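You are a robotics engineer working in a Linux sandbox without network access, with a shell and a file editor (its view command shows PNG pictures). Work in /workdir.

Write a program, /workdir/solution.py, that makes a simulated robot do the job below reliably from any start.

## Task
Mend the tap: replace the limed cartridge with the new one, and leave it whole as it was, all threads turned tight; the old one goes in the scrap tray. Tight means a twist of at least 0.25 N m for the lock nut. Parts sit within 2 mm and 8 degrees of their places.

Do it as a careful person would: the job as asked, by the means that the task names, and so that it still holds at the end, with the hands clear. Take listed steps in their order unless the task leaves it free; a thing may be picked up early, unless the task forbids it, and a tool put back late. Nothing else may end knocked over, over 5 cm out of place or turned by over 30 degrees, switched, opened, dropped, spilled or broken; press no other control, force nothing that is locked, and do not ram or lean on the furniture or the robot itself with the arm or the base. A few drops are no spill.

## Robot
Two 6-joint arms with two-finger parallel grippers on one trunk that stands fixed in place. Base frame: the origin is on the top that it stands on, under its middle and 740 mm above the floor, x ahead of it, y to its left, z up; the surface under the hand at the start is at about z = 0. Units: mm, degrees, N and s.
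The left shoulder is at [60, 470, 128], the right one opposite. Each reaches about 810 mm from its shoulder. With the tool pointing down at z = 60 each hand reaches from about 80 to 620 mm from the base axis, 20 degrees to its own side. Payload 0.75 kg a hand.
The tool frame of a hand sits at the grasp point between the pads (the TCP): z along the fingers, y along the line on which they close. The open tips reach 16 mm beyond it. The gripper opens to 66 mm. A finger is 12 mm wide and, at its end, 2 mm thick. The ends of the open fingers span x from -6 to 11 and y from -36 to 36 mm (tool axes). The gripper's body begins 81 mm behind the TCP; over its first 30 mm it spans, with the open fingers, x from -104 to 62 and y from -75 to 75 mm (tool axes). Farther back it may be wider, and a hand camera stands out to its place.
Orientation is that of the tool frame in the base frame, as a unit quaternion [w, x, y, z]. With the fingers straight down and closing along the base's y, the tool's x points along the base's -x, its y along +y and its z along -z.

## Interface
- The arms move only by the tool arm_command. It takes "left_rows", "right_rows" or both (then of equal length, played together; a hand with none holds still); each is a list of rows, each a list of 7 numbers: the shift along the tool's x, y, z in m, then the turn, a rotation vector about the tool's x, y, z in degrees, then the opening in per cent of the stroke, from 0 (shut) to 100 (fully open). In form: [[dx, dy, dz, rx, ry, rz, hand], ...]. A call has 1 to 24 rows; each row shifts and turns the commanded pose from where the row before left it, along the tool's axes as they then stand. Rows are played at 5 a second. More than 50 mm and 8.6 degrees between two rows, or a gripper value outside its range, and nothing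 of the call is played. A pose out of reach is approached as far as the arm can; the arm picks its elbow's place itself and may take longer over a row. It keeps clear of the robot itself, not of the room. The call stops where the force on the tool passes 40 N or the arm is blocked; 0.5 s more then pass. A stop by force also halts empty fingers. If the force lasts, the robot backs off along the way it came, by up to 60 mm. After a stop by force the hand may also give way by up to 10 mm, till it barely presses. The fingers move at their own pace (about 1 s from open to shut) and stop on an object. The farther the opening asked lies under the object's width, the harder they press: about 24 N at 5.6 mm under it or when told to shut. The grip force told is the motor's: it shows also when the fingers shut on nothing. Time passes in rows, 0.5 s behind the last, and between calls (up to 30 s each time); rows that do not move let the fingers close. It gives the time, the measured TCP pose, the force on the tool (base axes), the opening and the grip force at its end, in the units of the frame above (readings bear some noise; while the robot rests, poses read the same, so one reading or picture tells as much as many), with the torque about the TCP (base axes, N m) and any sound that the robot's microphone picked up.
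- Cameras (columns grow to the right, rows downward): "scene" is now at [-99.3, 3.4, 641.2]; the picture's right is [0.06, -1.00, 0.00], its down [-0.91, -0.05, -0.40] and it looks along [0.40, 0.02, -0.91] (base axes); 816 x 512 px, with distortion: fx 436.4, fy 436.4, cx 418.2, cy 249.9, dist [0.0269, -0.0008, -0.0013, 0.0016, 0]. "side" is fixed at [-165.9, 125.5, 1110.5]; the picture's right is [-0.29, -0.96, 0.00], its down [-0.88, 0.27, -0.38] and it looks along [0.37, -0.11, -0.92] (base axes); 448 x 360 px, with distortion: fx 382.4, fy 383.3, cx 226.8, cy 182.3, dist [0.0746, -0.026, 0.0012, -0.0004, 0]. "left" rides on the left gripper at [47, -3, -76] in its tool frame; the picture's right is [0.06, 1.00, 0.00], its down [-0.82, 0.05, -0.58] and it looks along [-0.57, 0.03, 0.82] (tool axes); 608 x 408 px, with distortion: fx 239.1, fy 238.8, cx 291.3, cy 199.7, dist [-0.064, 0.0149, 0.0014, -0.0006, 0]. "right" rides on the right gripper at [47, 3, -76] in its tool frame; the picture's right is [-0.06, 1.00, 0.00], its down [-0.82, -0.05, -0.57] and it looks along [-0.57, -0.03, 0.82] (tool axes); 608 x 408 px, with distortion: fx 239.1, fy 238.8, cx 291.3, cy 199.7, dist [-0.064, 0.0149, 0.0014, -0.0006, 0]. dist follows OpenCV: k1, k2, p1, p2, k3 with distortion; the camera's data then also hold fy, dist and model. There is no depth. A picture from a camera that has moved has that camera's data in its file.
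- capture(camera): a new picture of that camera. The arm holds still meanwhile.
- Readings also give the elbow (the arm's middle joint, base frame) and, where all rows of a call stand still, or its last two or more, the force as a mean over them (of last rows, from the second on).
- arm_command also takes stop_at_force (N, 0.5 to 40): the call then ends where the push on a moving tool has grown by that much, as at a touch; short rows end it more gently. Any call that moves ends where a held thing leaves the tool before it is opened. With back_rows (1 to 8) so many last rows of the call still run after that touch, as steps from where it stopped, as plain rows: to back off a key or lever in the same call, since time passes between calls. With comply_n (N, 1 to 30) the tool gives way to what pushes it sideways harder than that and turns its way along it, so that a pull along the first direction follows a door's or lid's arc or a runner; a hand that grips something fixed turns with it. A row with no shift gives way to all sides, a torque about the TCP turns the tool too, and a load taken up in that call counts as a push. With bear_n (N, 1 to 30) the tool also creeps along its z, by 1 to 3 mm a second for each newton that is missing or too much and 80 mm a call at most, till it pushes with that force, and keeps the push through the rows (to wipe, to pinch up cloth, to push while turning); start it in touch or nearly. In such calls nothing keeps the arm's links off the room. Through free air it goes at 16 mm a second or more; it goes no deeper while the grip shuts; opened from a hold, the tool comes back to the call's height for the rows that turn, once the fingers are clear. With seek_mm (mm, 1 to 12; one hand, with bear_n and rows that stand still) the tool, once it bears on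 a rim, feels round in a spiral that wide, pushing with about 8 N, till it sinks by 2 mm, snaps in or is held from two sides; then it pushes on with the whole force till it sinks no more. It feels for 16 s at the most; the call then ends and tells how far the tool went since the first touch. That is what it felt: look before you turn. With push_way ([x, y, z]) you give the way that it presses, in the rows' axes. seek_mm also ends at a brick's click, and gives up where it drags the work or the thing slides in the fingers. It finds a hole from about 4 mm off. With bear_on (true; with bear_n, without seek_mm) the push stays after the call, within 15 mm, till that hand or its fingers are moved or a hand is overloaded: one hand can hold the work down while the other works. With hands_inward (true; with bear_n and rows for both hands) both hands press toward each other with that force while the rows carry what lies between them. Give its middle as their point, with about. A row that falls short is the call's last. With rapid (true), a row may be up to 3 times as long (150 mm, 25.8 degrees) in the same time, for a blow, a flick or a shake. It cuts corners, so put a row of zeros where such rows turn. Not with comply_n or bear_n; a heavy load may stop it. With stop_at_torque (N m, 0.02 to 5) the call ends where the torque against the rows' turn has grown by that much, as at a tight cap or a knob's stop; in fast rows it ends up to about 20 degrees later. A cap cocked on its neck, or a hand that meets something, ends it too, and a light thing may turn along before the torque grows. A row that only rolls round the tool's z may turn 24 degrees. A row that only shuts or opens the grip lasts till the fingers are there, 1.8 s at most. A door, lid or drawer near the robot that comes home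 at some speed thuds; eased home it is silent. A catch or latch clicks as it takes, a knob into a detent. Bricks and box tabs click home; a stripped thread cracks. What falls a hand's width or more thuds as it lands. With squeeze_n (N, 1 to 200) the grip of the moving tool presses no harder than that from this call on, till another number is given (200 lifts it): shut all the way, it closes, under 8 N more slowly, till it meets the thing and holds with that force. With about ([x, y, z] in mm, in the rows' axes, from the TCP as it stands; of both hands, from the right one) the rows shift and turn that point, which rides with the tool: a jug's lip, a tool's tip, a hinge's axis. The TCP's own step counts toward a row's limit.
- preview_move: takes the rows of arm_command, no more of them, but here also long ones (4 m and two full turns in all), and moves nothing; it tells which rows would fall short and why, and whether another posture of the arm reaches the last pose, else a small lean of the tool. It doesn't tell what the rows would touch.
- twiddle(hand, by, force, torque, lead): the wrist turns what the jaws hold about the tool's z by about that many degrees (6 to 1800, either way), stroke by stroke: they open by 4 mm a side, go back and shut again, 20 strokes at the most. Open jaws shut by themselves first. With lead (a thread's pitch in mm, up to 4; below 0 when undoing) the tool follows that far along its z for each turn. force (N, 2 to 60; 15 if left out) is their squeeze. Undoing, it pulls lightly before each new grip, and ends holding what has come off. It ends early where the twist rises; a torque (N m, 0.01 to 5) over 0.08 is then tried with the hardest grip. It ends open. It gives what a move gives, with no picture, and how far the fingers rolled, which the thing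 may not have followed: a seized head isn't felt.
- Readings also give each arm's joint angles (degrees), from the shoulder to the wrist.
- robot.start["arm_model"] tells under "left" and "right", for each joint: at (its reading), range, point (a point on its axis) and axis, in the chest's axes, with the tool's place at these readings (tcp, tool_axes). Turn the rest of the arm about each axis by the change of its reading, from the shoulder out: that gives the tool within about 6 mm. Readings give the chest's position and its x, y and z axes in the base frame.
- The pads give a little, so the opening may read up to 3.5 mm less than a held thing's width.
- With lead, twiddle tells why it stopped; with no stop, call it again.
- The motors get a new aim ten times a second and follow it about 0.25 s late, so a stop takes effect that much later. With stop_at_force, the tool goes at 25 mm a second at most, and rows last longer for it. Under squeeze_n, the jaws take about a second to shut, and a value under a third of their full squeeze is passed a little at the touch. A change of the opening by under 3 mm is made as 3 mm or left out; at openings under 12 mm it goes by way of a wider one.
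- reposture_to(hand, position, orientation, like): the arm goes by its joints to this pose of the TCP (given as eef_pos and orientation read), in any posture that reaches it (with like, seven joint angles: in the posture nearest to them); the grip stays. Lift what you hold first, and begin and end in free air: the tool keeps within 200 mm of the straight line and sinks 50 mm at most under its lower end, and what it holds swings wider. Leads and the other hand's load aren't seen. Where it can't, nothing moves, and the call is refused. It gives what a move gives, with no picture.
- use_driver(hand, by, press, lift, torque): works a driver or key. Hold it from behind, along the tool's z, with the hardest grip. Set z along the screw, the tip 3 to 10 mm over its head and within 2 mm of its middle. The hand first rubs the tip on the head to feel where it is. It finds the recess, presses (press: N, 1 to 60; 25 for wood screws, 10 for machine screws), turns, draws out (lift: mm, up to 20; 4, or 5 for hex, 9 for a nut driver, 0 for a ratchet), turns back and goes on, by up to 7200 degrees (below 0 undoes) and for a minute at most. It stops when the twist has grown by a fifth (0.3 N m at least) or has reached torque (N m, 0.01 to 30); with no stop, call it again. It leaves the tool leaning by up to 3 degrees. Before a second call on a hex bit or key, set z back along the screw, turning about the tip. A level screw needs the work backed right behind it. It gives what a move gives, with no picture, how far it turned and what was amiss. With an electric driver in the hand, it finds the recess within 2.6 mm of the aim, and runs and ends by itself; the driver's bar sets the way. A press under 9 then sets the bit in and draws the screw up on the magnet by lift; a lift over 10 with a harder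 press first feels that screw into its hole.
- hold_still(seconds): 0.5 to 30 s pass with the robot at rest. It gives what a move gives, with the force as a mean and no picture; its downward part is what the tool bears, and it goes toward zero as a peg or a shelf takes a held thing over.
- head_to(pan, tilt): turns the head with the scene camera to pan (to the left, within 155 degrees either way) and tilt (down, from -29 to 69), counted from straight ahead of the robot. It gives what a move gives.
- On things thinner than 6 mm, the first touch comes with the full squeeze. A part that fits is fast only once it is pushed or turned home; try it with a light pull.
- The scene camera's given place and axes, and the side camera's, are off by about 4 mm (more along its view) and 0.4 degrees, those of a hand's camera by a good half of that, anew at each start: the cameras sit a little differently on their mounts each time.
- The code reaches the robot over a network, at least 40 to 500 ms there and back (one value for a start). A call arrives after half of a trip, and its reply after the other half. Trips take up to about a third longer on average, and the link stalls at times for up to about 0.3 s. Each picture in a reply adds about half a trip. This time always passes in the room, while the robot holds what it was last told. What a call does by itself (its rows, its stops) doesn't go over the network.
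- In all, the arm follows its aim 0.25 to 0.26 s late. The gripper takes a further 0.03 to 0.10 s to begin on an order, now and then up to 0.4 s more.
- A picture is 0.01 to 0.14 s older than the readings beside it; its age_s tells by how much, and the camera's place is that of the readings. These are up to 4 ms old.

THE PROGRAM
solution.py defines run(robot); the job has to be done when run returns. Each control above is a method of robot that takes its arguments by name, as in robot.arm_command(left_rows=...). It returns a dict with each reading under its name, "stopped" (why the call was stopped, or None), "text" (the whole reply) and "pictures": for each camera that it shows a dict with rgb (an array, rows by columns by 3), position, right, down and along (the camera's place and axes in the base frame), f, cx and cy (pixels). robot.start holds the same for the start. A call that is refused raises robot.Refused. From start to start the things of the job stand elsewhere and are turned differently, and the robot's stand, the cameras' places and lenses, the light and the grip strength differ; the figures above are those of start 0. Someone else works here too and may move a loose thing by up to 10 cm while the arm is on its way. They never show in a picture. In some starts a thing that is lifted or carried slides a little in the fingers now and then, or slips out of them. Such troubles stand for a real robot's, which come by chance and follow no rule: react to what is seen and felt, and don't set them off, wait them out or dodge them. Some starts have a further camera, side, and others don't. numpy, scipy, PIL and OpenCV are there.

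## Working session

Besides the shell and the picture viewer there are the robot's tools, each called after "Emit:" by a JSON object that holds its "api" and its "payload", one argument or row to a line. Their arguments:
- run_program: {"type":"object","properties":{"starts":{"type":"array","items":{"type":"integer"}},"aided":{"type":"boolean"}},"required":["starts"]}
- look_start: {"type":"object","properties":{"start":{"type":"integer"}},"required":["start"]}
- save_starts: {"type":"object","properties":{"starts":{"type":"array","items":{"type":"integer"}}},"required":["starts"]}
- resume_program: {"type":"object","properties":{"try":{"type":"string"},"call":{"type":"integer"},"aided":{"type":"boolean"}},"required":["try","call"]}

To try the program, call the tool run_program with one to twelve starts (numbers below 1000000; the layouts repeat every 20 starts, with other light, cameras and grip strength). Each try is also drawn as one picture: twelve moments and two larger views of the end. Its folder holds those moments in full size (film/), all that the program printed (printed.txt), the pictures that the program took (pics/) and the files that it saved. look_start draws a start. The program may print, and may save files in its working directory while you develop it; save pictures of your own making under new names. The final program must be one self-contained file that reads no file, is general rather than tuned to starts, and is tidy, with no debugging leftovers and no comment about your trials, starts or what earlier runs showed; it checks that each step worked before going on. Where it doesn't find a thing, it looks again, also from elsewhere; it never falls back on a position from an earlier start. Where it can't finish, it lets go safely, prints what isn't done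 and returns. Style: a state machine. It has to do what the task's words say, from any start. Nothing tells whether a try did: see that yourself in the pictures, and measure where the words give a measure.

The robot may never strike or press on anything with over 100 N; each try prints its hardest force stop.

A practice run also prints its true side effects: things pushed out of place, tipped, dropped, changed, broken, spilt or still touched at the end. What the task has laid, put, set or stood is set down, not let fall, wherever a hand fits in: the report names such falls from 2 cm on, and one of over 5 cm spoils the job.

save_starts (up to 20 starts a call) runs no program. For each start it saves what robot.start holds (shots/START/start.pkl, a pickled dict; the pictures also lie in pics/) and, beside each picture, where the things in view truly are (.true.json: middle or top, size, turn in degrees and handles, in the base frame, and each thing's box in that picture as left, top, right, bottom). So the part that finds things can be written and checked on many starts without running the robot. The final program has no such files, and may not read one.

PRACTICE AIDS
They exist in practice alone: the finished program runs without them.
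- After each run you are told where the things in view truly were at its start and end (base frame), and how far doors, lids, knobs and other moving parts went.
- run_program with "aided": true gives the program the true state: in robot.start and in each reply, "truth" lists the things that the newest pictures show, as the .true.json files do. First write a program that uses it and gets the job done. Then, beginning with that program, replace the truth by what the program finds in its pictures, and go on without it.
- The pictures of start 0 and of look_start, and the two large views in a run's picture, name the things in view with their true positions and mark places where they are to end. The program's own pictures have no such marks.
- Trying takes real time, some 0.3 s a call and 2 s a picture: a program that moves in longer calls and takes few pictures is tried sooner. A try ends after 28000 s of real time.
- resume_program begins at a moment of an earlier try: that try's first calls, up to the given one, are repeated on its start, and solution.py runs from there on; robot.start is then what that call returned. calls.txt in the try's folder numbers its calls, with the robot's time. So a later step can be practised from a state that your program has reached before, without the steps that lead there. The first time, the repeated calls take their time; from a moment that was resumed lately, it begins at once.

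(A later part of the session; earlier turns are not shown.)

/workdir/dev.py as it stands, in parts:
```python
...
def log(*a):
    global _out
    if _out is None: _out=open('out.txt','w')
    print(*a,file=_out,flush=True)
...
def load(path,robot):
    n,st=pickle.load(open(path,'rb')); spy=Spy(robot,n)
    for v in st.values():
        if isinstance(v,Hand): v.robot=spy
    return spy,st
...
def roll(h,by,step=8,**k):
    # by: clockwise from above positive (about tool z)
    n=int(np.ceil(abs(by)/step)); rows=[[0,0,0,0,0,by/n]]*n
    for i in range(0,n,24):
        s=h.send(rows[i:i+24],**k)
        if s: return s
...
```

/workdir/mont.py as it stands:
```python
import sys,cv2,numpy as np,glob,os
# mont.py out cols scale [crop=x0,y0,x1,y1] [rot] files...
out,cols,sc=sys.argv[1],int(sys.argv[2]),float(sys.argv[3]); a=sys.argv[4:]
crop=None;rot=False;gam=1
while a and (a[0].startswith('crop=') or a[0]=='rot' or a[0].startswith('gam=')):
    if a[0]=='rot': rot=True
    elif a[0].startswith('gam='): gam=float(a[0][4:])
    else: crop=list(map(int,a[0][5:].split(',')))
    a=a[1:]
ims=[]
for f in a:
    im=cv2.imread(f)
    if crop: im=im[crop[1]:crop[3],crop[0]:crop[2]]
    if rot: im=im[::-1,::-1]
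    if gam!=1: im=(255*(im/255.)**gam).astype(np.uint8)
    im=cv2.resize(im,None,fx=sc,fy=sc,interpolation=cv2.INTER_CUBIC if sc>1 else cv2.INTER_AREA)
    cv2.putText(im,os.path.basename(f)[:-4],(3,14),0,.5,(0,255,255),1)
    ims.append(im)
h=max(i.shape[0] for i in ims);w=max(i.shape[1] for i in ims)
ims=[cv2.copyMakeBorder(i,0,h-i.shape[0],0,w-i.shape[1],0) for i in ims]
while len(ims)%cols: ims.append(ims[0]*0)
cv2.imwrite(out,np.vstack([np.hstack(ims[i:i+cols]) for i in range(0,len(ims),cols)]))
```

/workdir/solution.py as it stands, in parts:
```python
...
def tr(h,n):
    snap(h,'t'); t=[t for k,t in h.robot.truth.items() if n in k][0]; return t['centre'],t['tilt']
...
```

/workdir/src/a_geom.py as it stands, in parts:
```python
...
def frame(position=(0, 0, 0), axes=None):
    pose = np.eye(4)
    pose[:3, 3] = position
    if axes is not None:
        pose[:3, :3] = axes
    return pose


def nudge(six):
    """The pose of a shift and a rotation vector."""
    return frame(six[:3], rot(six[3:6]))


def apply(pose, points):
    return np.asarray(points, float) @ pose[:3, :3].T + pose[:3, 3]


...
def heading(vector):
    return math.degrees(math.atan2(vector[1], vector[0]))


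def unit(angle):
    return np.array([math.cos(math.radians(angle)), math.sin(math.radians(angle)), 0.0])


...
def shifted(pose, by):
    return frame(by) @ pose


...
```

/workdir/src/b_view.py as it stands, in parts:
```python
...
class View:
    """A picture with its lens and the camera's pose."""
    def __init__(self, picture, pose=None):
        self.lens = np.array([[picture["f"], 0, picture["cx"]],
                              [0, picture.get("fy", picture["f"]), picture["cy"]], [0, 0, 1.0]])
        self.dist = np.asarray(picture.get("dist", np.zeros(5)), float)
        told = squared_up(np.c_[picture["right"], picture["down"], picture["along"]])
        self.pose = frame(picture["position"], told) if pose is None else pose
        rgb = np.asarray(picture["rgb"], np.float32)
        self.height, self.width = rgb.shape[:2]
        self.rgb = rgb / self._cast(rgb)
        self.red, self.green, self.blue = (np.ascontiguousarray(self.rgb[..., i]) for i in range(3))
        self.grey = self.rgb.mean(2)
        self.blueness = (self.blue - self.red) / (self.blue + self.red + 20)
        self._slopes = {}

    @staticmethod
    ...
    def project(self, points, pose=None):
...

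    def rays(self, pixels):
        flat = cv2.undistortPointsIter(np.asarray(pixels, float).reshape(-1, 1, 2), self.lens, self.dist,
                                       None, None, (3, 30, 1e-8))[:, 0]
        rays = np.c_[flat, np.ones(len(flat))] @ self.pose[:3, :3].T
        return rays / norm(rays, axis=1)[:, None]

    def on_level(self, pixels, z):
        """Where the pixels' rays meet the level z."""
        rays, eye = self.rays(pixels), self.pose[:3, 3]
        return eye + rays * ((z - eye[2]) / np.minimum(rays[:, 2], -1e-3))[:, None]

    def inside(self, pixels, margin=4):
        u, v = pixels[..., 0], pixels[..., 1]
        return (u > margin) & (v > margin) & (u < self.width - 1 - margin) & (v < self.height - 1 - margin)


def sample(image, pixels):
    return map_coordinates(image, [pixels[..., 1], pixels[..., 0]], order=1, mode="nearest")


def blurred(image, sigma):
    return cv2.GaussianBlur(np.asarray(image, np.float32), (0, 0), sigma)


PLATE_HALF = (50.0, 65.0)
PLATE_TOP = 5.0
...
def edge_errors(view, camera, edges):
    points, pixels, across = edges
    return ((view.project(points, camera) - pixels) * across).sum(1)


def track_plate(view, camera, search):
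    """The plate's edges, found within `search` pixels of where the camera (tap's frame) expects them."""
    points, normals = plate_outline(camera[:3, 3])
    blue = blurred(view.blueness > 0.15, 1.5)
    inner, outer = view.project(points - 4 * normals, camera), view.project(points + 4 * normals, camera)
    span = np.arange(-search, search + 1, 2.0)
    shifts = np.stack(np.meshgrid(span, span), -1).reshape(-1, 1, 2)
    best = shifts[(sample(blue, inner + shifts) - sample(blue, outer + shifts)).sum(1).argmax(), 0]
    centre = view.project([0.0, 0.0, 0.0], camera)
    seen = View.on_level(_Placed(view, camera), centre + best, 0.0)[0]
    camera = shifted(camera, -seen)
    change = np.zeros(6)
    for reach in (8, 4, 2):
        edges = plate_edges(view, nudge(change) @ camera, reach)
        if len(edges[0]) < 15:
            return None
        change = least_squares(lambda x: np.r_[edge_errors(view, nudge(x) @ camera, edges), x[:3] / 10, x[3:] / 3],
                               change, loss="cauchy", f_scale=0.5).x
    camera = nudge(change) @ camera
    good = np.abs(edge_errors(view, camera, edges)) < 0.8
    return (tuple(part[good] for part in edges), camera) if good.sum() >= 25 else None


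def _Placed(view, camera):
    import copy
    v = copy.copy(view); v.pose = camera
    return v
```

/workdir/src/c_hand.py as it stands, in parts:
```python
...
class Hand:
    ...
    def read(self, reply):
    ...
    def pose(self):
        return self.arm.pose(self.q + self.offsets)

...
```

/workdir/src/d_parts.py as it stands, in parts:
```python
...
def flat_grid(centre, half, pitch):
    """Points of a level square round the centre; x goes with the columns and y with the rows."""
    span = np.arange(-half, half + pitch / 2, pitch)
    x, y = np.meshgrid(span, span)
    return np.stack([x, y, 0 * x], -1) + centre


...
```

View /workdir/v/m.png

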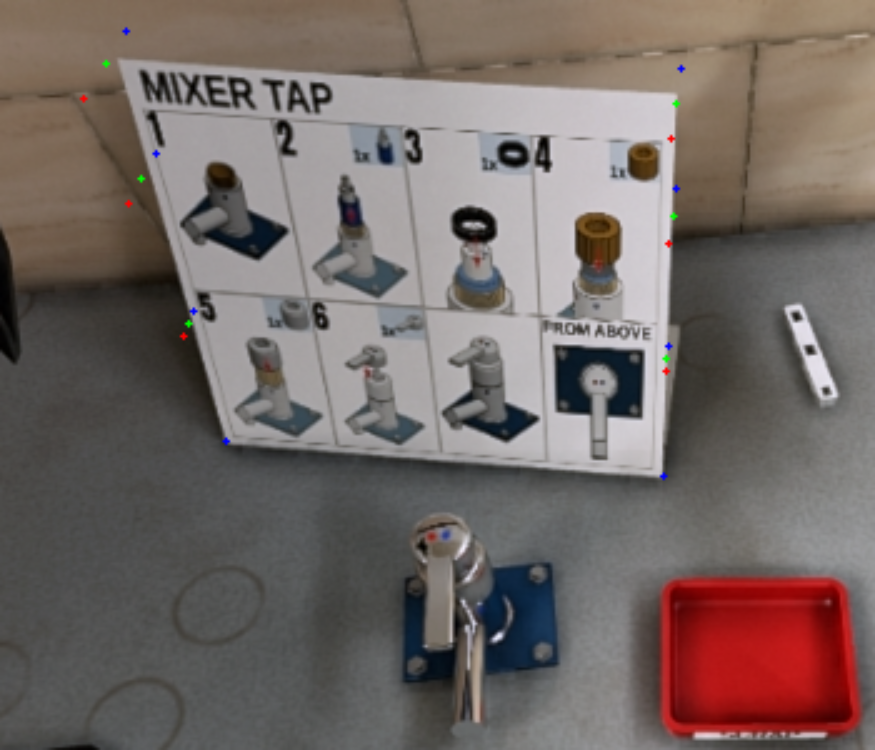

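```bash
cd /workdir && cat runs/005_start12/solution.py | head -30; cat runs/011_start12/out.txt | cut -c1-170 | tail -22; ls runs/011_start12 runs/012_start12 runs/010_start12 | grep png | tr '\n' ' '
```

```text
import sys; sys.path.insert(0,'/workdir')
from dev import *
def run(robot):
    T={t['name']:t for t in robot.start['truth']}
    spy=Spy(robot); h=Hand(spy,'left'); c=T['dome cover']['centre']
    tap=frame([c[0],c[1],0]); tap=survey(h,tap); o=tap[:3,3]
    for yaw,z in ((-180,180),(-90,175),(-120,200),(-180,175)):
        G=tap@pointing_down([0,0,z],yaw); h.glide(G,rest=1); show(h,'glide',o)
        for i in range(5): h.glide(G,rest=1); show(h,'  corr',o)
        check(h,tap,f'c{yaw}')
    save('cal',spy,h=h,tap=tap)
    G=tap@pointing_down([0,0,138],-180); h.glide(G,step=5,rest=1); show(h,'down',o); check(h,tap,'lever_open')
    h.grip(0,rest=6); show(h,'shut',o); check(h,tap,'lever_shut')
    for i in range(10):
        h.play(h.commands(h.path([shifted(h.arm.pose(h.q+h.lead+h.offsets),[0,0,4])],4),0)[-1:],rest=1) if 0 else h.send([[0,0,-.005,0,0,0],[0]*6]); show(h,'pull',o)
    check(h,tap,'lever_up'); spy.capture(camera='scene')
    save('leverup',spy,h=h,tap=tap)
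[236] low [3.6 3.  0.6] [1.3 2.1 0.4] p=[  19.8 -108.8   67.9] tilt=[-0.1  0.4] yaw=179.9 F=[ 2. -5. -0.] Mz=0.03 w=22.6 g=33.4  
[237] touch p=[  19.5 -109.    56.5] tilt=[-0.  -0.1] yaw=179.9 F=[ 1. -2.  2.] Mz=0.01 w=22.6 g=32.8 stopped in row 8 (left hand): the force on the tool changed by as mu
       {'name': 'limed cartridge', 'centre': [258.0, 11.0, 40.0], 'size': [35.0, 35.0, 80.0], 'yaw': -89.0, 'tilt': 0, 'foot_top_z': [0.0, 80.0]}
   plate says hand is off by [ 0.34 -0.86 -0.32 -0.01] 102 0.18
   plate says hand is off by [ 0.43  0.13 -0.86 -0.01] 68 0.2
   plate says hand is off by [ 1.4  -0.77 -0.18 -0.1 ] 95 0.23
   plate says hand is off by [ 0.66 -0.88 -0.41  0.09] 94 0.18
   plate says hand is off by [-0.39 -0.75  0.21  0.  ] 57 0.2
   plate says hand is off by [ 0.45 -0.92 -0.49  0.19] 72 0.19
   plate says hand is off by [-0.2  -0.64 -0.24  0.08] 90 0.24
       {'name': 'cartridge', 'centre': [82.0, 215.0, 40.0], 'size': [35.0, 35.0, 80.0], 'yaw': 89.0, 'tilt': 0, 'foot_top_z': [0.0, 80.0]}
       {'name': 'limed cartridge', 'centre': [258.0, 11.0, 40.0], 'size': [35.0, 35.0, 80.0], 'yaw': -89.0, 'tilt': 0, 'foot_top_z': [0.0, 80.0]}
CHECKPOINT new call 270
film.png snap_a0.png snap_a1.png snap_a2.png snap_a3.png snap_a4.png snap_a5.png snap_a6.png snap_a7.png snap_a8.png snap_a9.png snap_b0.png snap_b1.png snap_b2.png snap_b3.png snap_b4.png snap_b5.png snap_b6.png film.png snap_a0.png snap_a1.png snap_a2.png snap_a3.png snap_a4.png snap_a5.png snap_a6.png snap_a7.png snap_b0.png snap_b1.png snap_b2.png snap_b3.png snap_b4.png snap_b5.png snap_b6.png film.png snap_a0.png snap_a1.png snap_a2.png snap_a3.png snap_a4.png snap_a5.png snap_a6.png snap_a7.png snap_b106.png snap_b110.png 
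```

Emit:
{"api": "save_starts", "payload": {
  "starts": [20,21,22,23,24,25,26,27,28,29,30,31,32,33,34,35,36,37,38,39]
}}

```text
shots/20: start.pkl, pics/000_scene.true.json, pics/000_right.true.json, pics/000_left.true.json, pics/000_side.true.json
shots/21: start.pkl, pics/000_scene.true.json, pics/000_right.true.json, pics/000_left.true.json, pics/000_side.true.json
shots/22: start.pkl, pics/000_scene.true.json, pics/000_right.true.json, pics/000_left.true.json, pics/000_side.true.json
shots/23: start.pkl, pics/000_scene.true.json, pics/000_right.true.json, pics/000_left.true.json, pics/000_side.true.json
shots/24: start.pkl, pics/000_scene.true.json, pics/000_right.true.json, pics/000_left.true.json, pics/000_side.true.json
shots/25: start.pkl, pics/000_scene.true.json, pics/000_right.true.json, pics/000_left.true.json, pics/000_side.true.json
shots/26: start.pkl, pics/000_scene.true.json, pics/000_right.true.json, pics/000_left.true.json, pics/000_side.true.json
shots/27: start.pkl, pics/000_scene.true.json, pics/000_right.true.json, pics/000_left.true.json, pics/000_side.true.json
shots/28: start.pkl, pics/000_scene.true.json, pics/000_right.true.json, pics/000_left.true.json, pics/000_side.true.json
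shots/29: start.pkl, pics/000_scene.true.json, pics/000_right.true.json, pics/000_left.true.json, pics/000_side.true.json
shots/30: start.pkl, pics/000_scene.true.json, pics/000_right.true.json, pics/000_left.true.json, pics/000_side.true.json
shots/31: start.pkl, pics/000_scene.true.json, pics/000_right.true.json, pics/000_left.true.json, pics/000_side.true.json
shots/32: start.pkl, pics/000_scene.true.json, pics/000_right.true.json, pics/000_left.true.json, pics/000_side.true.json
shots/33: start.pkl, pics/000_scene.true.json, pics/000_right.true.json, pics/000_left.true.json, pics/000_side.true.json
shots/34: start.pkl, pics/000_scene.true.json, pics/000_right.true.json, pics/000_left.true.json, pics/000_side.true.json
shots/35: start.pkl, pics/000_scene.true.json, pics/000_right.true.json, pics/000_left.true.json, pics/000_side.true.json
shots/36: start.pkl, pics/000_scene.true.json, pics/000_right.true.json, pics/000_left.true.json, pics/000_side.true.json
shots/37: start.pkl, pics/000_scene.true.json, pics/000_right.true.json, pics/000_left.true.json, pics/000_side.true.json
shots/38: start.pkl, pics/000_scene.true.json, pics/000_right.true.json, pics/000_left.true.json, pics/000_side.true.json
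shots/39: start.pkl, pics/000_scene.true.json, pics/000_right.true.json, pics/000_left.true.json, pics/000_side.true.json
```

```bash
cd /workdir && ls runs/012_start12/*.png | tr '\n' ' '; python3 mont.py v/m.png 4 1.6 gam=.6 crop=160,40,440,290 runs/012_start12/snap_a[1357].png runs/012_start12/snap_b1[01]*.png runs/010_start12/snap_b[56].png runs/011_start12/snap_a[01].png
```

```text
runs/012_start12/film.png runs/012_start12/snap_a0.png runs/012_start12/snap_a1.png runs/012_start12/snap_a2.png runs/012_start12/snap_a3.png runs/012_start12/snap_a4.png runs/012_start12/snap_a5.png runs/012_start12/snap_a6.png runs/012_start12/snap_a7.png runs/012_start12/snap_b106.png runs/012_start12/snap_b110.png 
```

View /workdir/v/m.png

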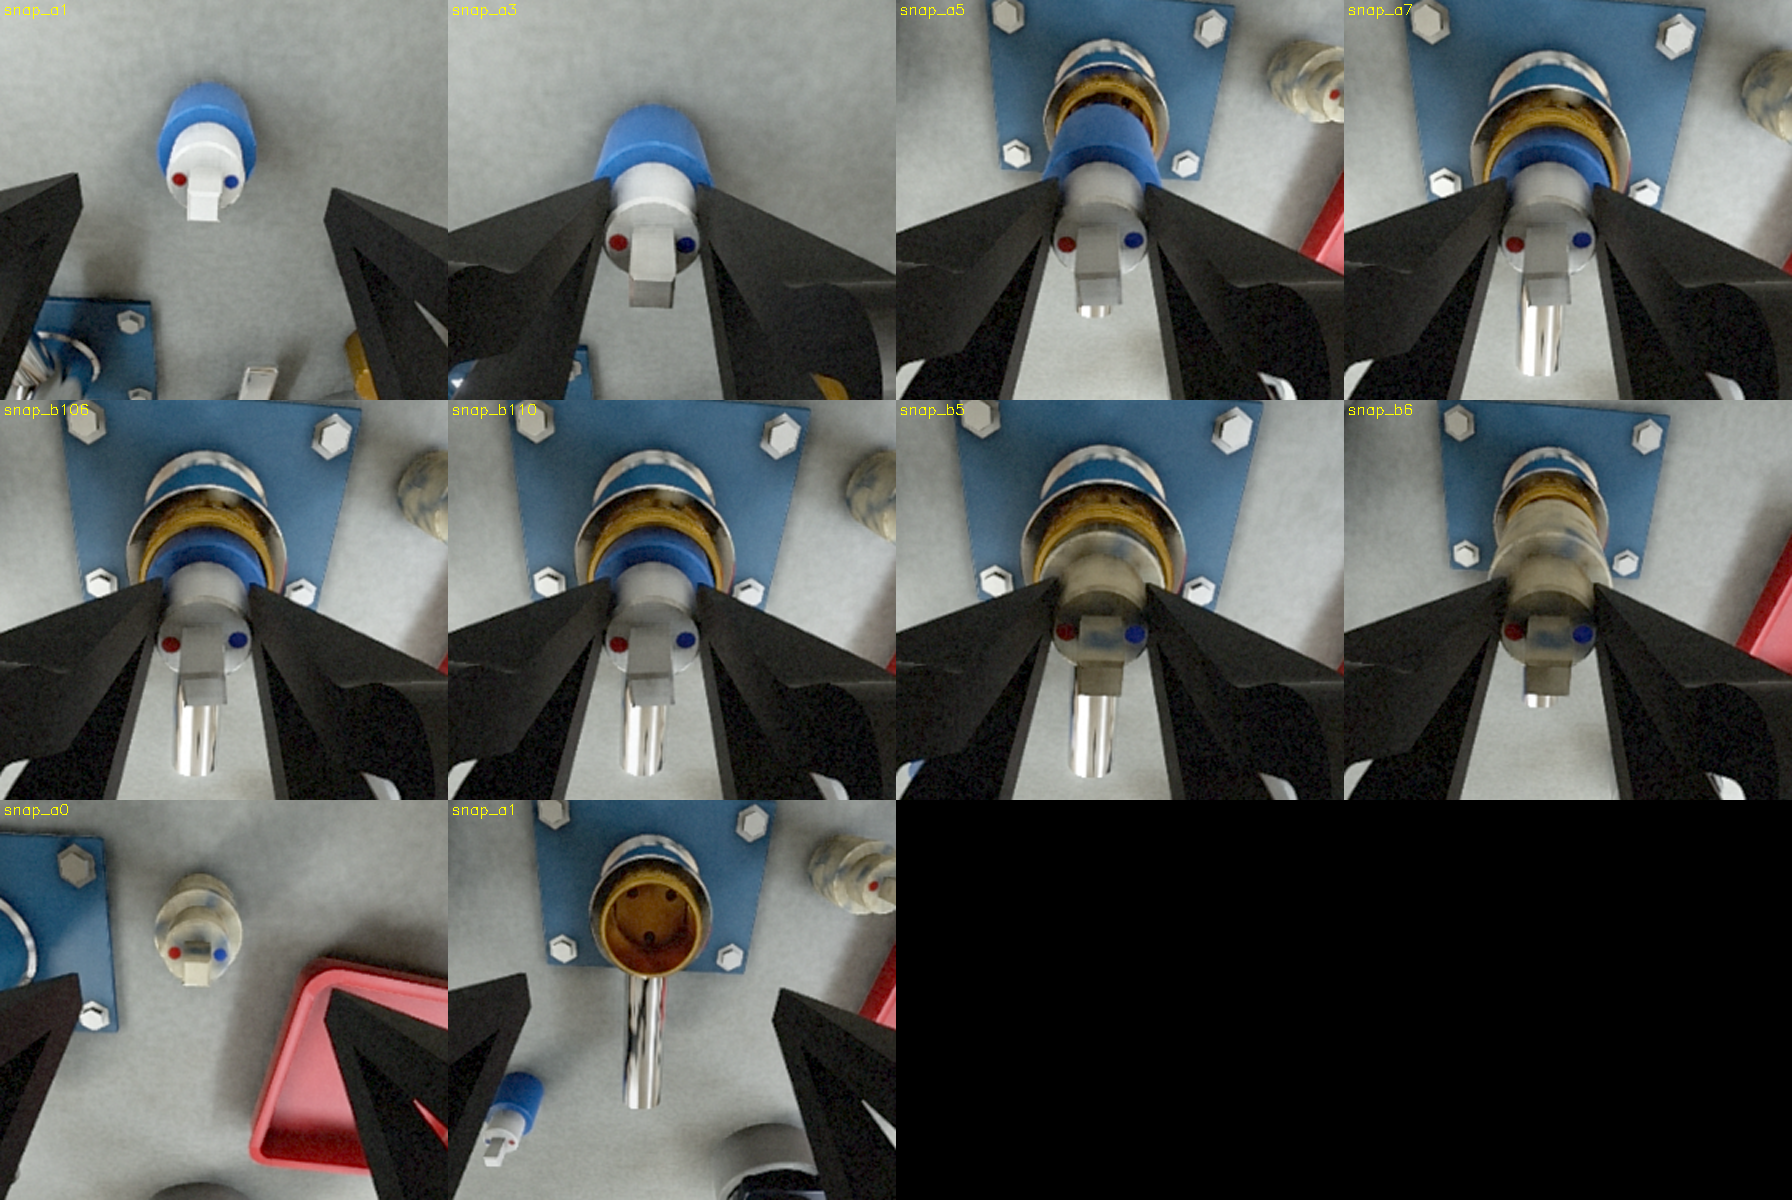

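```bash
cd /workdir && cp -r src src_old && cp dev.py dev_old.py && python3 - <<'E'
import re
p='src/b_view.py'; s=open(p).read()
s=s[:s.index('\n\ndef _Placed')]
s=s.replace('''    def rays(self, pixels):
        flat = cv2.undistortPointsIter(np.asarray(pixels, float).reshape(-1, 1, 2), self.lens, self.dist,
                                       None, None, (3, 30, 1e-8))[:, 0]
        rays = np.c_[flat, np.ones(len(flat))] @ self.pose[:3, :3].T
        return rays / norm(rays, axis=1)[:, None]

    def on_level(self, pixels, z):
        """Where the pixels' rays meet the level z."""
        rays, eye = self.rays(pixels), self.pose[:3, 3]
        return eye + rays * ((z - eye[2]) / np.minimum(rays[:, 2], -1e-3))[:, None]
''','''    def on_level(self, pixels, z, pose):
        """Where the pixels' rays meet the level z."""
        flat = cv2.undistortPointsIter(np.asarray(pixels, float).reshape(-1, 1, 2), self.lens, self.dist,
                                       None, None, (3, 30, 1e-8))[:, 0]
        rays, eye = np.c_[flat, np.ones(len(flat))] @ pose[:3, :3].T, pose[:3, 3]
        return eye + rays * ((z - eye[2]) / np.minimum(rays[:, 2], -1e-3))[:, None]
''')
s=s.replace("    seen = View.on_level(_Placed(view, camera), centre + best, 0.0)[0]\n    camera = shifted(camera, -seen)\n","    camera = shifted(camera, -view.on_level(centre + best, 0.0, camera)[0])\n")
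s=s.replace('''        self._slopes = {}
''','''        self.vividness = (self.blue - self.green) / (self.blue + self.green + 20) * (self.blueness > 0.25)
        self.redness = (self.red - np.maximum(self.green, self.blue)) / (self.red + self.green + 20)
        self.free = np.ones(self.grey.shape, np.uint8)
        self._slopes = {}
''')
s=s.replace('''        return (u > margin) & (v > margin) & (u < self.width - 1 - margin) & (v < self.height - 1 - margin)
''','''        return (u > margin) & (v > margin) & (u < self.width - 1 - margin) & (v < self.height - 1 - margin)

    def shows(self, pixels):
        """Which pixels are in the picture and not behind a finger."""
        return self.inside(pixels, 1) & (sample(self.free, pixels) > 0)
''')
open(p,'w').write(s+'\n')
E
cat > src/e_table.py <<'E'


# ---------------------------------------------------------------- the table

TRAY_HALF = (75.0, 65.0)
TRAY_RIM = 30.0
TRAY_FLOOR = 4.0
LEAFLET_HALF = 210.0


def box_distance(points, half):
    """Distance in plan from a box round the origin; negative inside."""
    excess = np.abs(points[..., :2]) - half
    return norm(np.maximum(excess, 0), axis=-1) + np.minimum(excess.max(-1), 0)


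def best_box(evidence, grid, half, weigh, yaws):
    """The pose of the box whose template fits the evidence best, and its score."""
    pitch = grid[0, 1, 0] - grid[0, 0, 0]
    patch = flat_grid(np.zeros(3), pitch * math.ceil((norm(half) + 20) / pitch), pitch)
    best = -np.inf, None
    for yaw in yaws:
        template = weigh(box_distance(patch @ rot([0, 0, yaw]), half)).astype(np.float32)
        score = cv2.filter2D(evidence.astype(np.float32), -1, template / template[template > 0].sum(),
                             borderType=cv2.BORDER_CONSTANT)
        if score.max() > best[0]:
            best = score.max(), frame(grid.reshape(-1, 3)[score.argmax()] * [1, 1, 0], rot([0, 0, yaw]))
    return best[1], best[0]


def find_tap(view):
    """The tap's pose, from its blue plate; its spout is on the robot's side."""
    grid = flat_grid(np.array([280.0, 0.0, PLATE_TOP]), 450, 3)
    pixels = view.project(grid)
    blue = (sample(view.blueness, pixels) > 0.15) & view.shows(pixels)
    tap, score = best_box(blue, grid, PLATE_HALF, lambda d: (np.abs(d + 9) < 8) - 0.7 * (np.abs(d - 8) < 6),
                          range(-40, 41, 5))
    tracked = track_plate(view, inv(tap) @ view.pose, 2) if score > 0.4 else None
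    if tracked is None:
        return None
    change = least_squares(
        lambda x: edge_errors(view, inv(tap @ nudge([x[0], x[1], 0, 0, 0, x[2]])) @ view.pose, tracked[0]),
        np.zeros(3), loss="soft_l1").x
    return tap @ nudge([change[0], change[1], 0, 0, 0, change[2]])


def find_leaflet(view, tap):
    """The pose of the leaflet's foot, a straight step from table to white paper behind the tap."""
    light = np.log(blurred(view.grey, 0.8) + 10)
    back, along = np.meshgrid(np.arange(50, 330, 2.0), np.arange(-400, 401, 5.0), indexing="ij")
    best = 0.05, None
    for yaw in np.arange(-40, 40.5, 1.0):
        turned = tap @ frame(axes=rot([0, 0, yaw]))
        pixels = view.project(apply(turned, np.stack([back, along, 0 * back], -1)))
        level = sample(light, pixels)
        front = np.maximum(np.roll(level, 4, 0), np.roll(level, 12, 0))
        step = np.clip(np.roll(level, -4, 0) - front, -0.1, 0.15) * view.shows(pixels)
        step = np.minimum(step, np.clip(np.roll(level, -3, 0) - np.roll(level, 1, 0), -0.1, 0.15))
        score = cv2.blur(step, (int(2 * LEAFLET_HALF / 5), 3), borderType=cv2.BORDER_CONSTANT)[12:-4]
        if score.max() > best[0]:
            k = score.argmax()
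            best = score.max(), turned @ frame([back[12:-4].flat[k], along[12:-4].flat[k], 0])
    return best[1]


def find_tray(view, centre, reach):
    """The red tray's pose, from as much of it as the picture shows."""
    grid = flat_grid(np.array([*centre[:2], 0.75 * TRAY_RIM]), reach + 110, 3)
    pixels = view.project(grid)
    red = np.where(sample(view.redness, pixels) > 0.15, 1.0, -1.0) * view.shows(pixels)
    tray, score = best_box(red, grid, TRAY_HALF, lambda d: np.clip(-d / 3, -1, 1) * (d < 18), range(-90, 90, 6))
    return tray if score > 0.15 else None


def find_blue_cartridge(view, centre, reach, possible):
    """The place of the new cartridge, by its vivid blue, among the possible places."""
    grid = flat_grid(np.array([*centre[:2], 22.0]), reach, 2)
    pixels = view.project(grid)
    vivid = np.clip(sample(view.vividness, pixels) - 0.1, 0, 0.25) * sample(view.blue, pixels)
    score = blurred(vivid * view.shows(pixels), 5) * possible(grid * [1, 1, 0])
    find_blue_cartridge.score = score.max() / np.median(view.grey)
    if score.max() < 0.04 * np.median(view.grey):
        return None
    return grid.reshape(-1, 3)[score.argmax()] * [1, 1, 0]
E
cat > t12.py <<'E'
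from dev import *
import json,time
for s in range(40):
    st=pickle.load(open(f'shots/{s}/start.pkl','rb')); v=View(st['pictures']['scene'])
    T={}
    for f in glob.glob(f'shots/{s}/pics/*.true.json'):
        for t in json.load(open(f))['things']: T[t['name']]=t
    tp=np.array(T['dome cover']['centre']); L=T['leaflet']; c=T['cartridge']; tr=T['scrap tray']
    n=unit(L['yaw']+90); foot=np.array(L['centre'])-n*96.5
    t0=time.time()
    tap=find_tap(v); lf=find_leaflet(v,tap); tray=find_tray(v,[250,0],400)
    ok=lambda g:(box_distance(apply(inv(tap),g),PLATE_HALF)>8)&(box_distance(apply(inv(lf)@frame(),g)-[200,0,0],(200,300))>8)
    cc=find_blue_cartridge(v,tap[:3,3],350,ok)
    print(s,'tap',(tap[:2,3]-tp[:2]).round(1),round(heading(tap[:,0]),1),'leaf',lf is not None and (apply(inv(lf),foot)[:2].round(0),round(heading(lf[:,0])-L['yaw']-90,1)),'tray',(tray[:2,3]-tr.get('top',tr.get('centre'))[:2]).round(0),round((heading(tray[:,0])-tr['yaw']+90)%180-90),'cart',cc is not None and (cc-c['centre'])[:2].round(0),round(find_blue_cartridge.score,2),round(time.time()-t0,1))
E
python3 t12.py
```

```text
0 tap [ 3.3 -1. ] -0.3 leaf (array([-3., -6.]), -0.3) tray [6. 1.] -1 cart [-13. -10.] 0.23 0.4
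1 tap [2.2 0. ] 0.1 leaf (array([-1., -6.]), -0.9) tray [6. 0.] 2 cart [-6. -5.] 0.14 0.4
2 tap [4.2 3.9] 0.0 leaf (array([-10.,  -8.]), -1.0) tray [ -2. -13.] -89 cart [-8.  2.] 0.18 0.4
3 tap [0.8 4.6] -0.1 leaf (array([-2., -7.]), 0.9) tray [4. 6.] 1 cart [-8. -4.] 0.16 0.4
4 tap [2.8 5. ] 0.6 leaf (array([ -4., -11.]), -0.4) tray [ -1. -10.] -89 cart [-7. -0.] 0.14 0.4
5 tap [-1.   3.5] 0.2 leaf (array([ 1., -5.]), 0.2) tray [3. 2.] -3 cart [-10.  -1.] 0.12 0.4
6 tap [-4.3  5.4] -0.0 leaf (array([  5., -11.]), -1.0) tray [0. 4.] 1 cart [-12.  -5.] 0.17 0.4
7 tap [-3.  -1.4] 0.0 leaf (array([ 0., -2.]), 0.0) tray [-2. -2.] 1 cart [-10.  -9.] 0.13 0.4
8 tap [-0.2  0.9] 0.1 leaf (array([  0., -12.]), -0.9) tray [4. 0.] -3 cart [-7. -6.] 0.11 0.4
9 tap [ 2.6 -4. ] -0.0 leaf (array([-3.,  5.]), -0.0) tray [ 4. -5.] 1 cart [ -7. -10.] 0.15 0.4
10 tap [5.3 2.7] -0.1 leaf (array([-12.,   3.]), -0.1) tray [ 5. 19.] -87 cart [-3. -6.] 0.17 0.4
11 tap [  3.7 -11.1] -0.3 leaf (array([-4., 18.]), -0.3) tray [15.  3.] -88 cart [ -6. -16.] 0.16 0.4
12 tap [-2.5 -1. ] 0.3 leaf (array([ 4., -5.]), -0.7) tray [ 1. -1.] 1 cart [ -8. -10.] 0.16 0.4
13 tap [7.1 2.8] 0.3 leaf (array([-14.,   0.]), 0.3) tray [ 12. -16.] -90 cart [-4. -3.] 0.14 0.4
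14 tap [-1.9  2.8] 0.3 leaf (array([  0., -18.]), -0.7) tray [1. 3.] 2 cart [-14.  -0.] 0.17 0.4
15 tap [-4.9  3.4] 0.1 leaf (array([ 5., -6.]), 0.1) tray [-4.  5.] 1 cart [-10. -10.] 0.16 0.4
16 tap [-7.1  8. ] -0.2 leaf (array([12., -3.]), -0.2) tray [-3.  9.] 0 cart [-18.   4.] 0.18 0.4
17 tap [ 6.8 10.8] 0.4 leaf (array([-11., -25.]), 0.4) tray [11. 27.] -90 cart [-2.  1.] 0.16 0.4
18 tap [-1.5 -4.7] -0.2 leaf (array([1., 3.]), -1.2) tray [-1. -6.] 1 cart [ -7. -10.] 0.17 0.4
19 tap [-0.5  4.2] 0.2 leaf (array([-0., -6.]), -0.8) tray [1. 3.] 0 cart [-11.  -1.] 0.16 0.4
20 tap [-5.2  1.8] 0.4 leaf (array([ 7., -3.]), 0.4) tray [0. 4.] -1 cart [-17.  -7.] 0.19 0.4
21 tap [-2.7  7.7] 0.4 leaf (array([  3., -15.]), -0.6) tray [0. 9.] 2 cart [-13.   1.] 0.14 0.4
22 tap [-6.5  7.5] 0.1 leaf (array([  5., -12.]), -0.9) tray [-2.  5.] 1 cart [-17.   4.] 0.16 0.4
23 tap [-8.8  3.1] 0.3 leaf (array([ 8., -8.]), 0.3) tray [-5.  3.] 1 cart [-16.  -6.] 0.16 0.4
24 tap [-2.   0.6] 0.3 leaf (array([-0., -5.]), -0.7) tray [ 2. -4.] 1 cart [-8. -4.] 0.17 0.4
25 tap [-0.8 -4.8] 0.1 leaf (array([0., 3.]), 0.1) tray [ 0. -4.] -3 cart [-10.  -9.] 0.1 0.4
26 tap [-4.5 -6.6] 0.5 leaf (array([4., 3.]), 0.5) tray [ 0. -8.] 1 cart [-15. -13.] 0.15 0.4
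27 tap [-1.4  6.7] 0.0 leaf (array([  4., -10.]), 0.0) tray [4. 7.] 1 cart [-8. -3.] 0.13 0.4
28 tap [-5.9  2.2] 0.1 leaf (array([ 8., -6.]), 0.1) tray [-2.  0.] -3 cart [-15.  -7.] 0.12 0.4
29 tap [0.6 0.4] 0.1 leaf (array([-5.,  0.]), 0.1) tray [ -2. -17.] -89 cart [-7. -6.] 0.17 0.4
30 tap [5.1 6. ] 0.2 leaf (array([-13.,  -4.]), -0.8) tray [  8. -14.] -87 cart [-5. -3.] 0.17 0.4
31 tap [4.9 5.3] 0.5 leaf (array([-12.,  -3.]), 0.5) tray [9. 3.] 2 cart [-5.  0.] 0.11 0.4
32 tap [2.1 1.3] 0.4 leaf (array([-2., -8.]), -0.6) tray [4. 2.] 1 cart [ -4. -10.] 0.16 0.4
33 tap [-0.6 -4.2] -0.1 leaf (array([-2.,  1.]), -1.1) tray [ 0. -4.] 0 cart [ -6. -12.] 0.18 0.4
34 tap [3.1 2.2] 0.1 leaf (array([ -5., -17.]), -0.9) tray [7. 3.] 2 cart [-7. -3.] 0.17 0.4
35 tap [-3.1 -5.5] -0.0 leaf (array([1., 2.]), -0.0) tray [-1. -7.] 1 cart [ -8. -16.] 0.17 0.4
36 tap [-0.  -6.7] -0.0 leaf (array([-6.,  2.]), -0.0) tray [  6. -27.] -90 cart [-11.  -9.] 0.23 0.4
37 tap [-8.7  1.4] 0.5 leaf (array([ 6., -5.]), 0.5) tray [ -4. -18.] -90 cart [-16.  -9.] 0.21 0.4
38 tap [-3.9 -5.3] 0.2 leaf (array([5., 2.]), -0.8) tray [-1. -3.] 1 cart [-10. -12.] 0.14 0.4
39 tap [ 0.9 -3.3] 0.3 leaf (array([ 0., -2.]), 0.3) tray [  1. -21.] -90 cart [ -9. -10.] 0.16 0.4
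```

```bash
cd /workdir && sed -i 's/TRAY_HALF = (75.0, 65.0)/TRAY_HALF = (79.0, 69.0)/; s/0.75 \* TRAY_RIM/TRAY_RIM - 4/; s/\[\*centre\[:2\], 22.0\]/[*centre[:2], 10.0]/' src/e_table.py && python3 t12.py | awk '{$3="";print}' | sed 's/leaf.*tray/tray/' | cut -c1-80 | paste - -
```

```text
0 tap  3.3 -1. ] -0.3 tray [6. 4.] -1 cart [-5. -4.] 0.24 0.4	1 tap  0. ] 0.1 tray [3. 3.] 2 cart [ 0. -1.] 0.14 0.4
2 tap  3.9] 0.0 tray [4. 2.] 1 cart [0. 4.] 0.19 0.4	3 tap  4.6] -0.1 tray [1. 9.] 1 cart [-2. -0.] 0.16 0.4
4 tap  5. ] 0.6 tray [5. 5.] 1 cart [3. 2.] 0.14 0.4	5 tap  3.5] 0.2 tray [0. 2.] -3 cart [-6. 3.] 0.12 0.4
6 tap  5.4] -0.0 tray [-3. 7.] 1 cart [-8. -1.] 0.18 0.4	7 tap  -1.4] 0.0 tray [-2. -2.] 1 cart [-4. -5.] 0.14 0.4
8 tap  0.9] 0.1 tray [1. 0.] -3 cart [ 1. -2.] 0.12 0.4	9 tap  2.6 -4. ] -0.0 tray [ 4. -2.] 1 cart [ 1. -8.] 0.15 0.4
10 tap  2.7] -0.1 tray [5. 4.] 3 cart [ 3. -2.] 0.18 0.4	11 tap  3.7 -11.1] -0.3 tray [ 6. -12.] 2 cart [ 2. -14.] 0.16 0.4
12 tap  -1. ] 0.3 tray [1. 2.] 1 cart [-6. -6.] 0.16 0.4	13 tap  2.8] 0.3 tray [ 9. -1.] 0 cart [2. 1.] 0.14 0.4
14 tap  2.8] 0.3 tray [1. 6.] 2 cart [-4. -0.] 0.17 0.4	15 tap  3.4] 0.1 tray [-4. 5.] 1 cart [-4. -8.] 0.17 0.4
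16 tap  8. ] -0.2 tray [-6. 12.] 0 cart [-10. 8.] 0.18 0.4	17 tap  6.8 10.8] 0.4 tray [8. 9.] 0 cart [4. 9.] 0.16 0.4
18 tap  -4.7] -0.2 tray [-1. -6.] 1 cart [ 1. -4.] 0.17 0.4	19 tap  4.2] 0.2 tray [1. 3.] 0 cart [-5. 1.] 0.17 0.4
20 tap  1.8] 0.4 tray [-3. 4.] -1 cart [-9. -3.] 0.2 0.4	21 tap  7.7] 0.4 tray [0. 9.] 2 cart [-5. 7.] 0.14 0.4
22 tap  7.5] 0.1 tray [-5. 8.] 1 cart [-11. 6.] 0.16 0.4	23 tap  3.1] 0.3 tray [-8. 6.] 1 cart [-12. -4.] 0.16 0.4
24 tap  0.6] 0.3 tray [-1. -1.] 1 cart [ 2. -2.] 0.17 0.4	25 tap  -4.8] 0.1 tray [ 0. -4.] -3 cart [-6. -5.] 0.11 0.4
26 tap  -6.6] 0.5 tray [ 0. -8.] 1 cart [-13. -9.] 0.15 0.4	27 tap  6.7] 0.0 tray [ 1. 10.] 1 cart [-4. 1.] 0.14 0.4
28 tap  2.2] 0.1 tray [-2. 3.] -3 cart [-7. -3.] 0.12 0.4	29 tap  0.4] 0.1 tray [1. 1.] 1 cart [ 3. -4.] 0.17 0.4
30 tap  6. ] 0.2 tray [5. 4.] 3 cart [1. 1.] 0.17 0.4	31 tap  5.3] 0.5 tray [9. 6.] 2 cart [3. 2.] 0.11 0.4
32 tap  1.3] 0.4 tray [4. 2.] 1 cart [-2. -6.] 0.17 0.4	33 tap  -4.2] -0.1 tray [ 0. -4.] 0 cart [-2. -6.] 0.18 0.4
34 tap  2.2] 0.1 tray [4. 3.] 2 cart [ 3. -3.] 0.17 0.4	35 tap  -5.5] -0.0 tray [-1. -4.] 1 cart [ -2. -14.] 0.18 0.4
36 tap  -6.7] -0.0 tray [ 3. -9.] 0 cart [-3. -7.] 0.23 0.4	37 tap  1.4] 0.5 tray [-4. 0.] 0 cart [-12. -1.] 0.21 0.4
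38 tap  -5.3] 0.2 tray [-4. -3.] 1 cart [-2. -6.] 0.14 0.4	39 tap  0.9 -3.3] 0.3 tray [ 4. -3.] 0 cart [-3. -8.] 0.16 0.4
```

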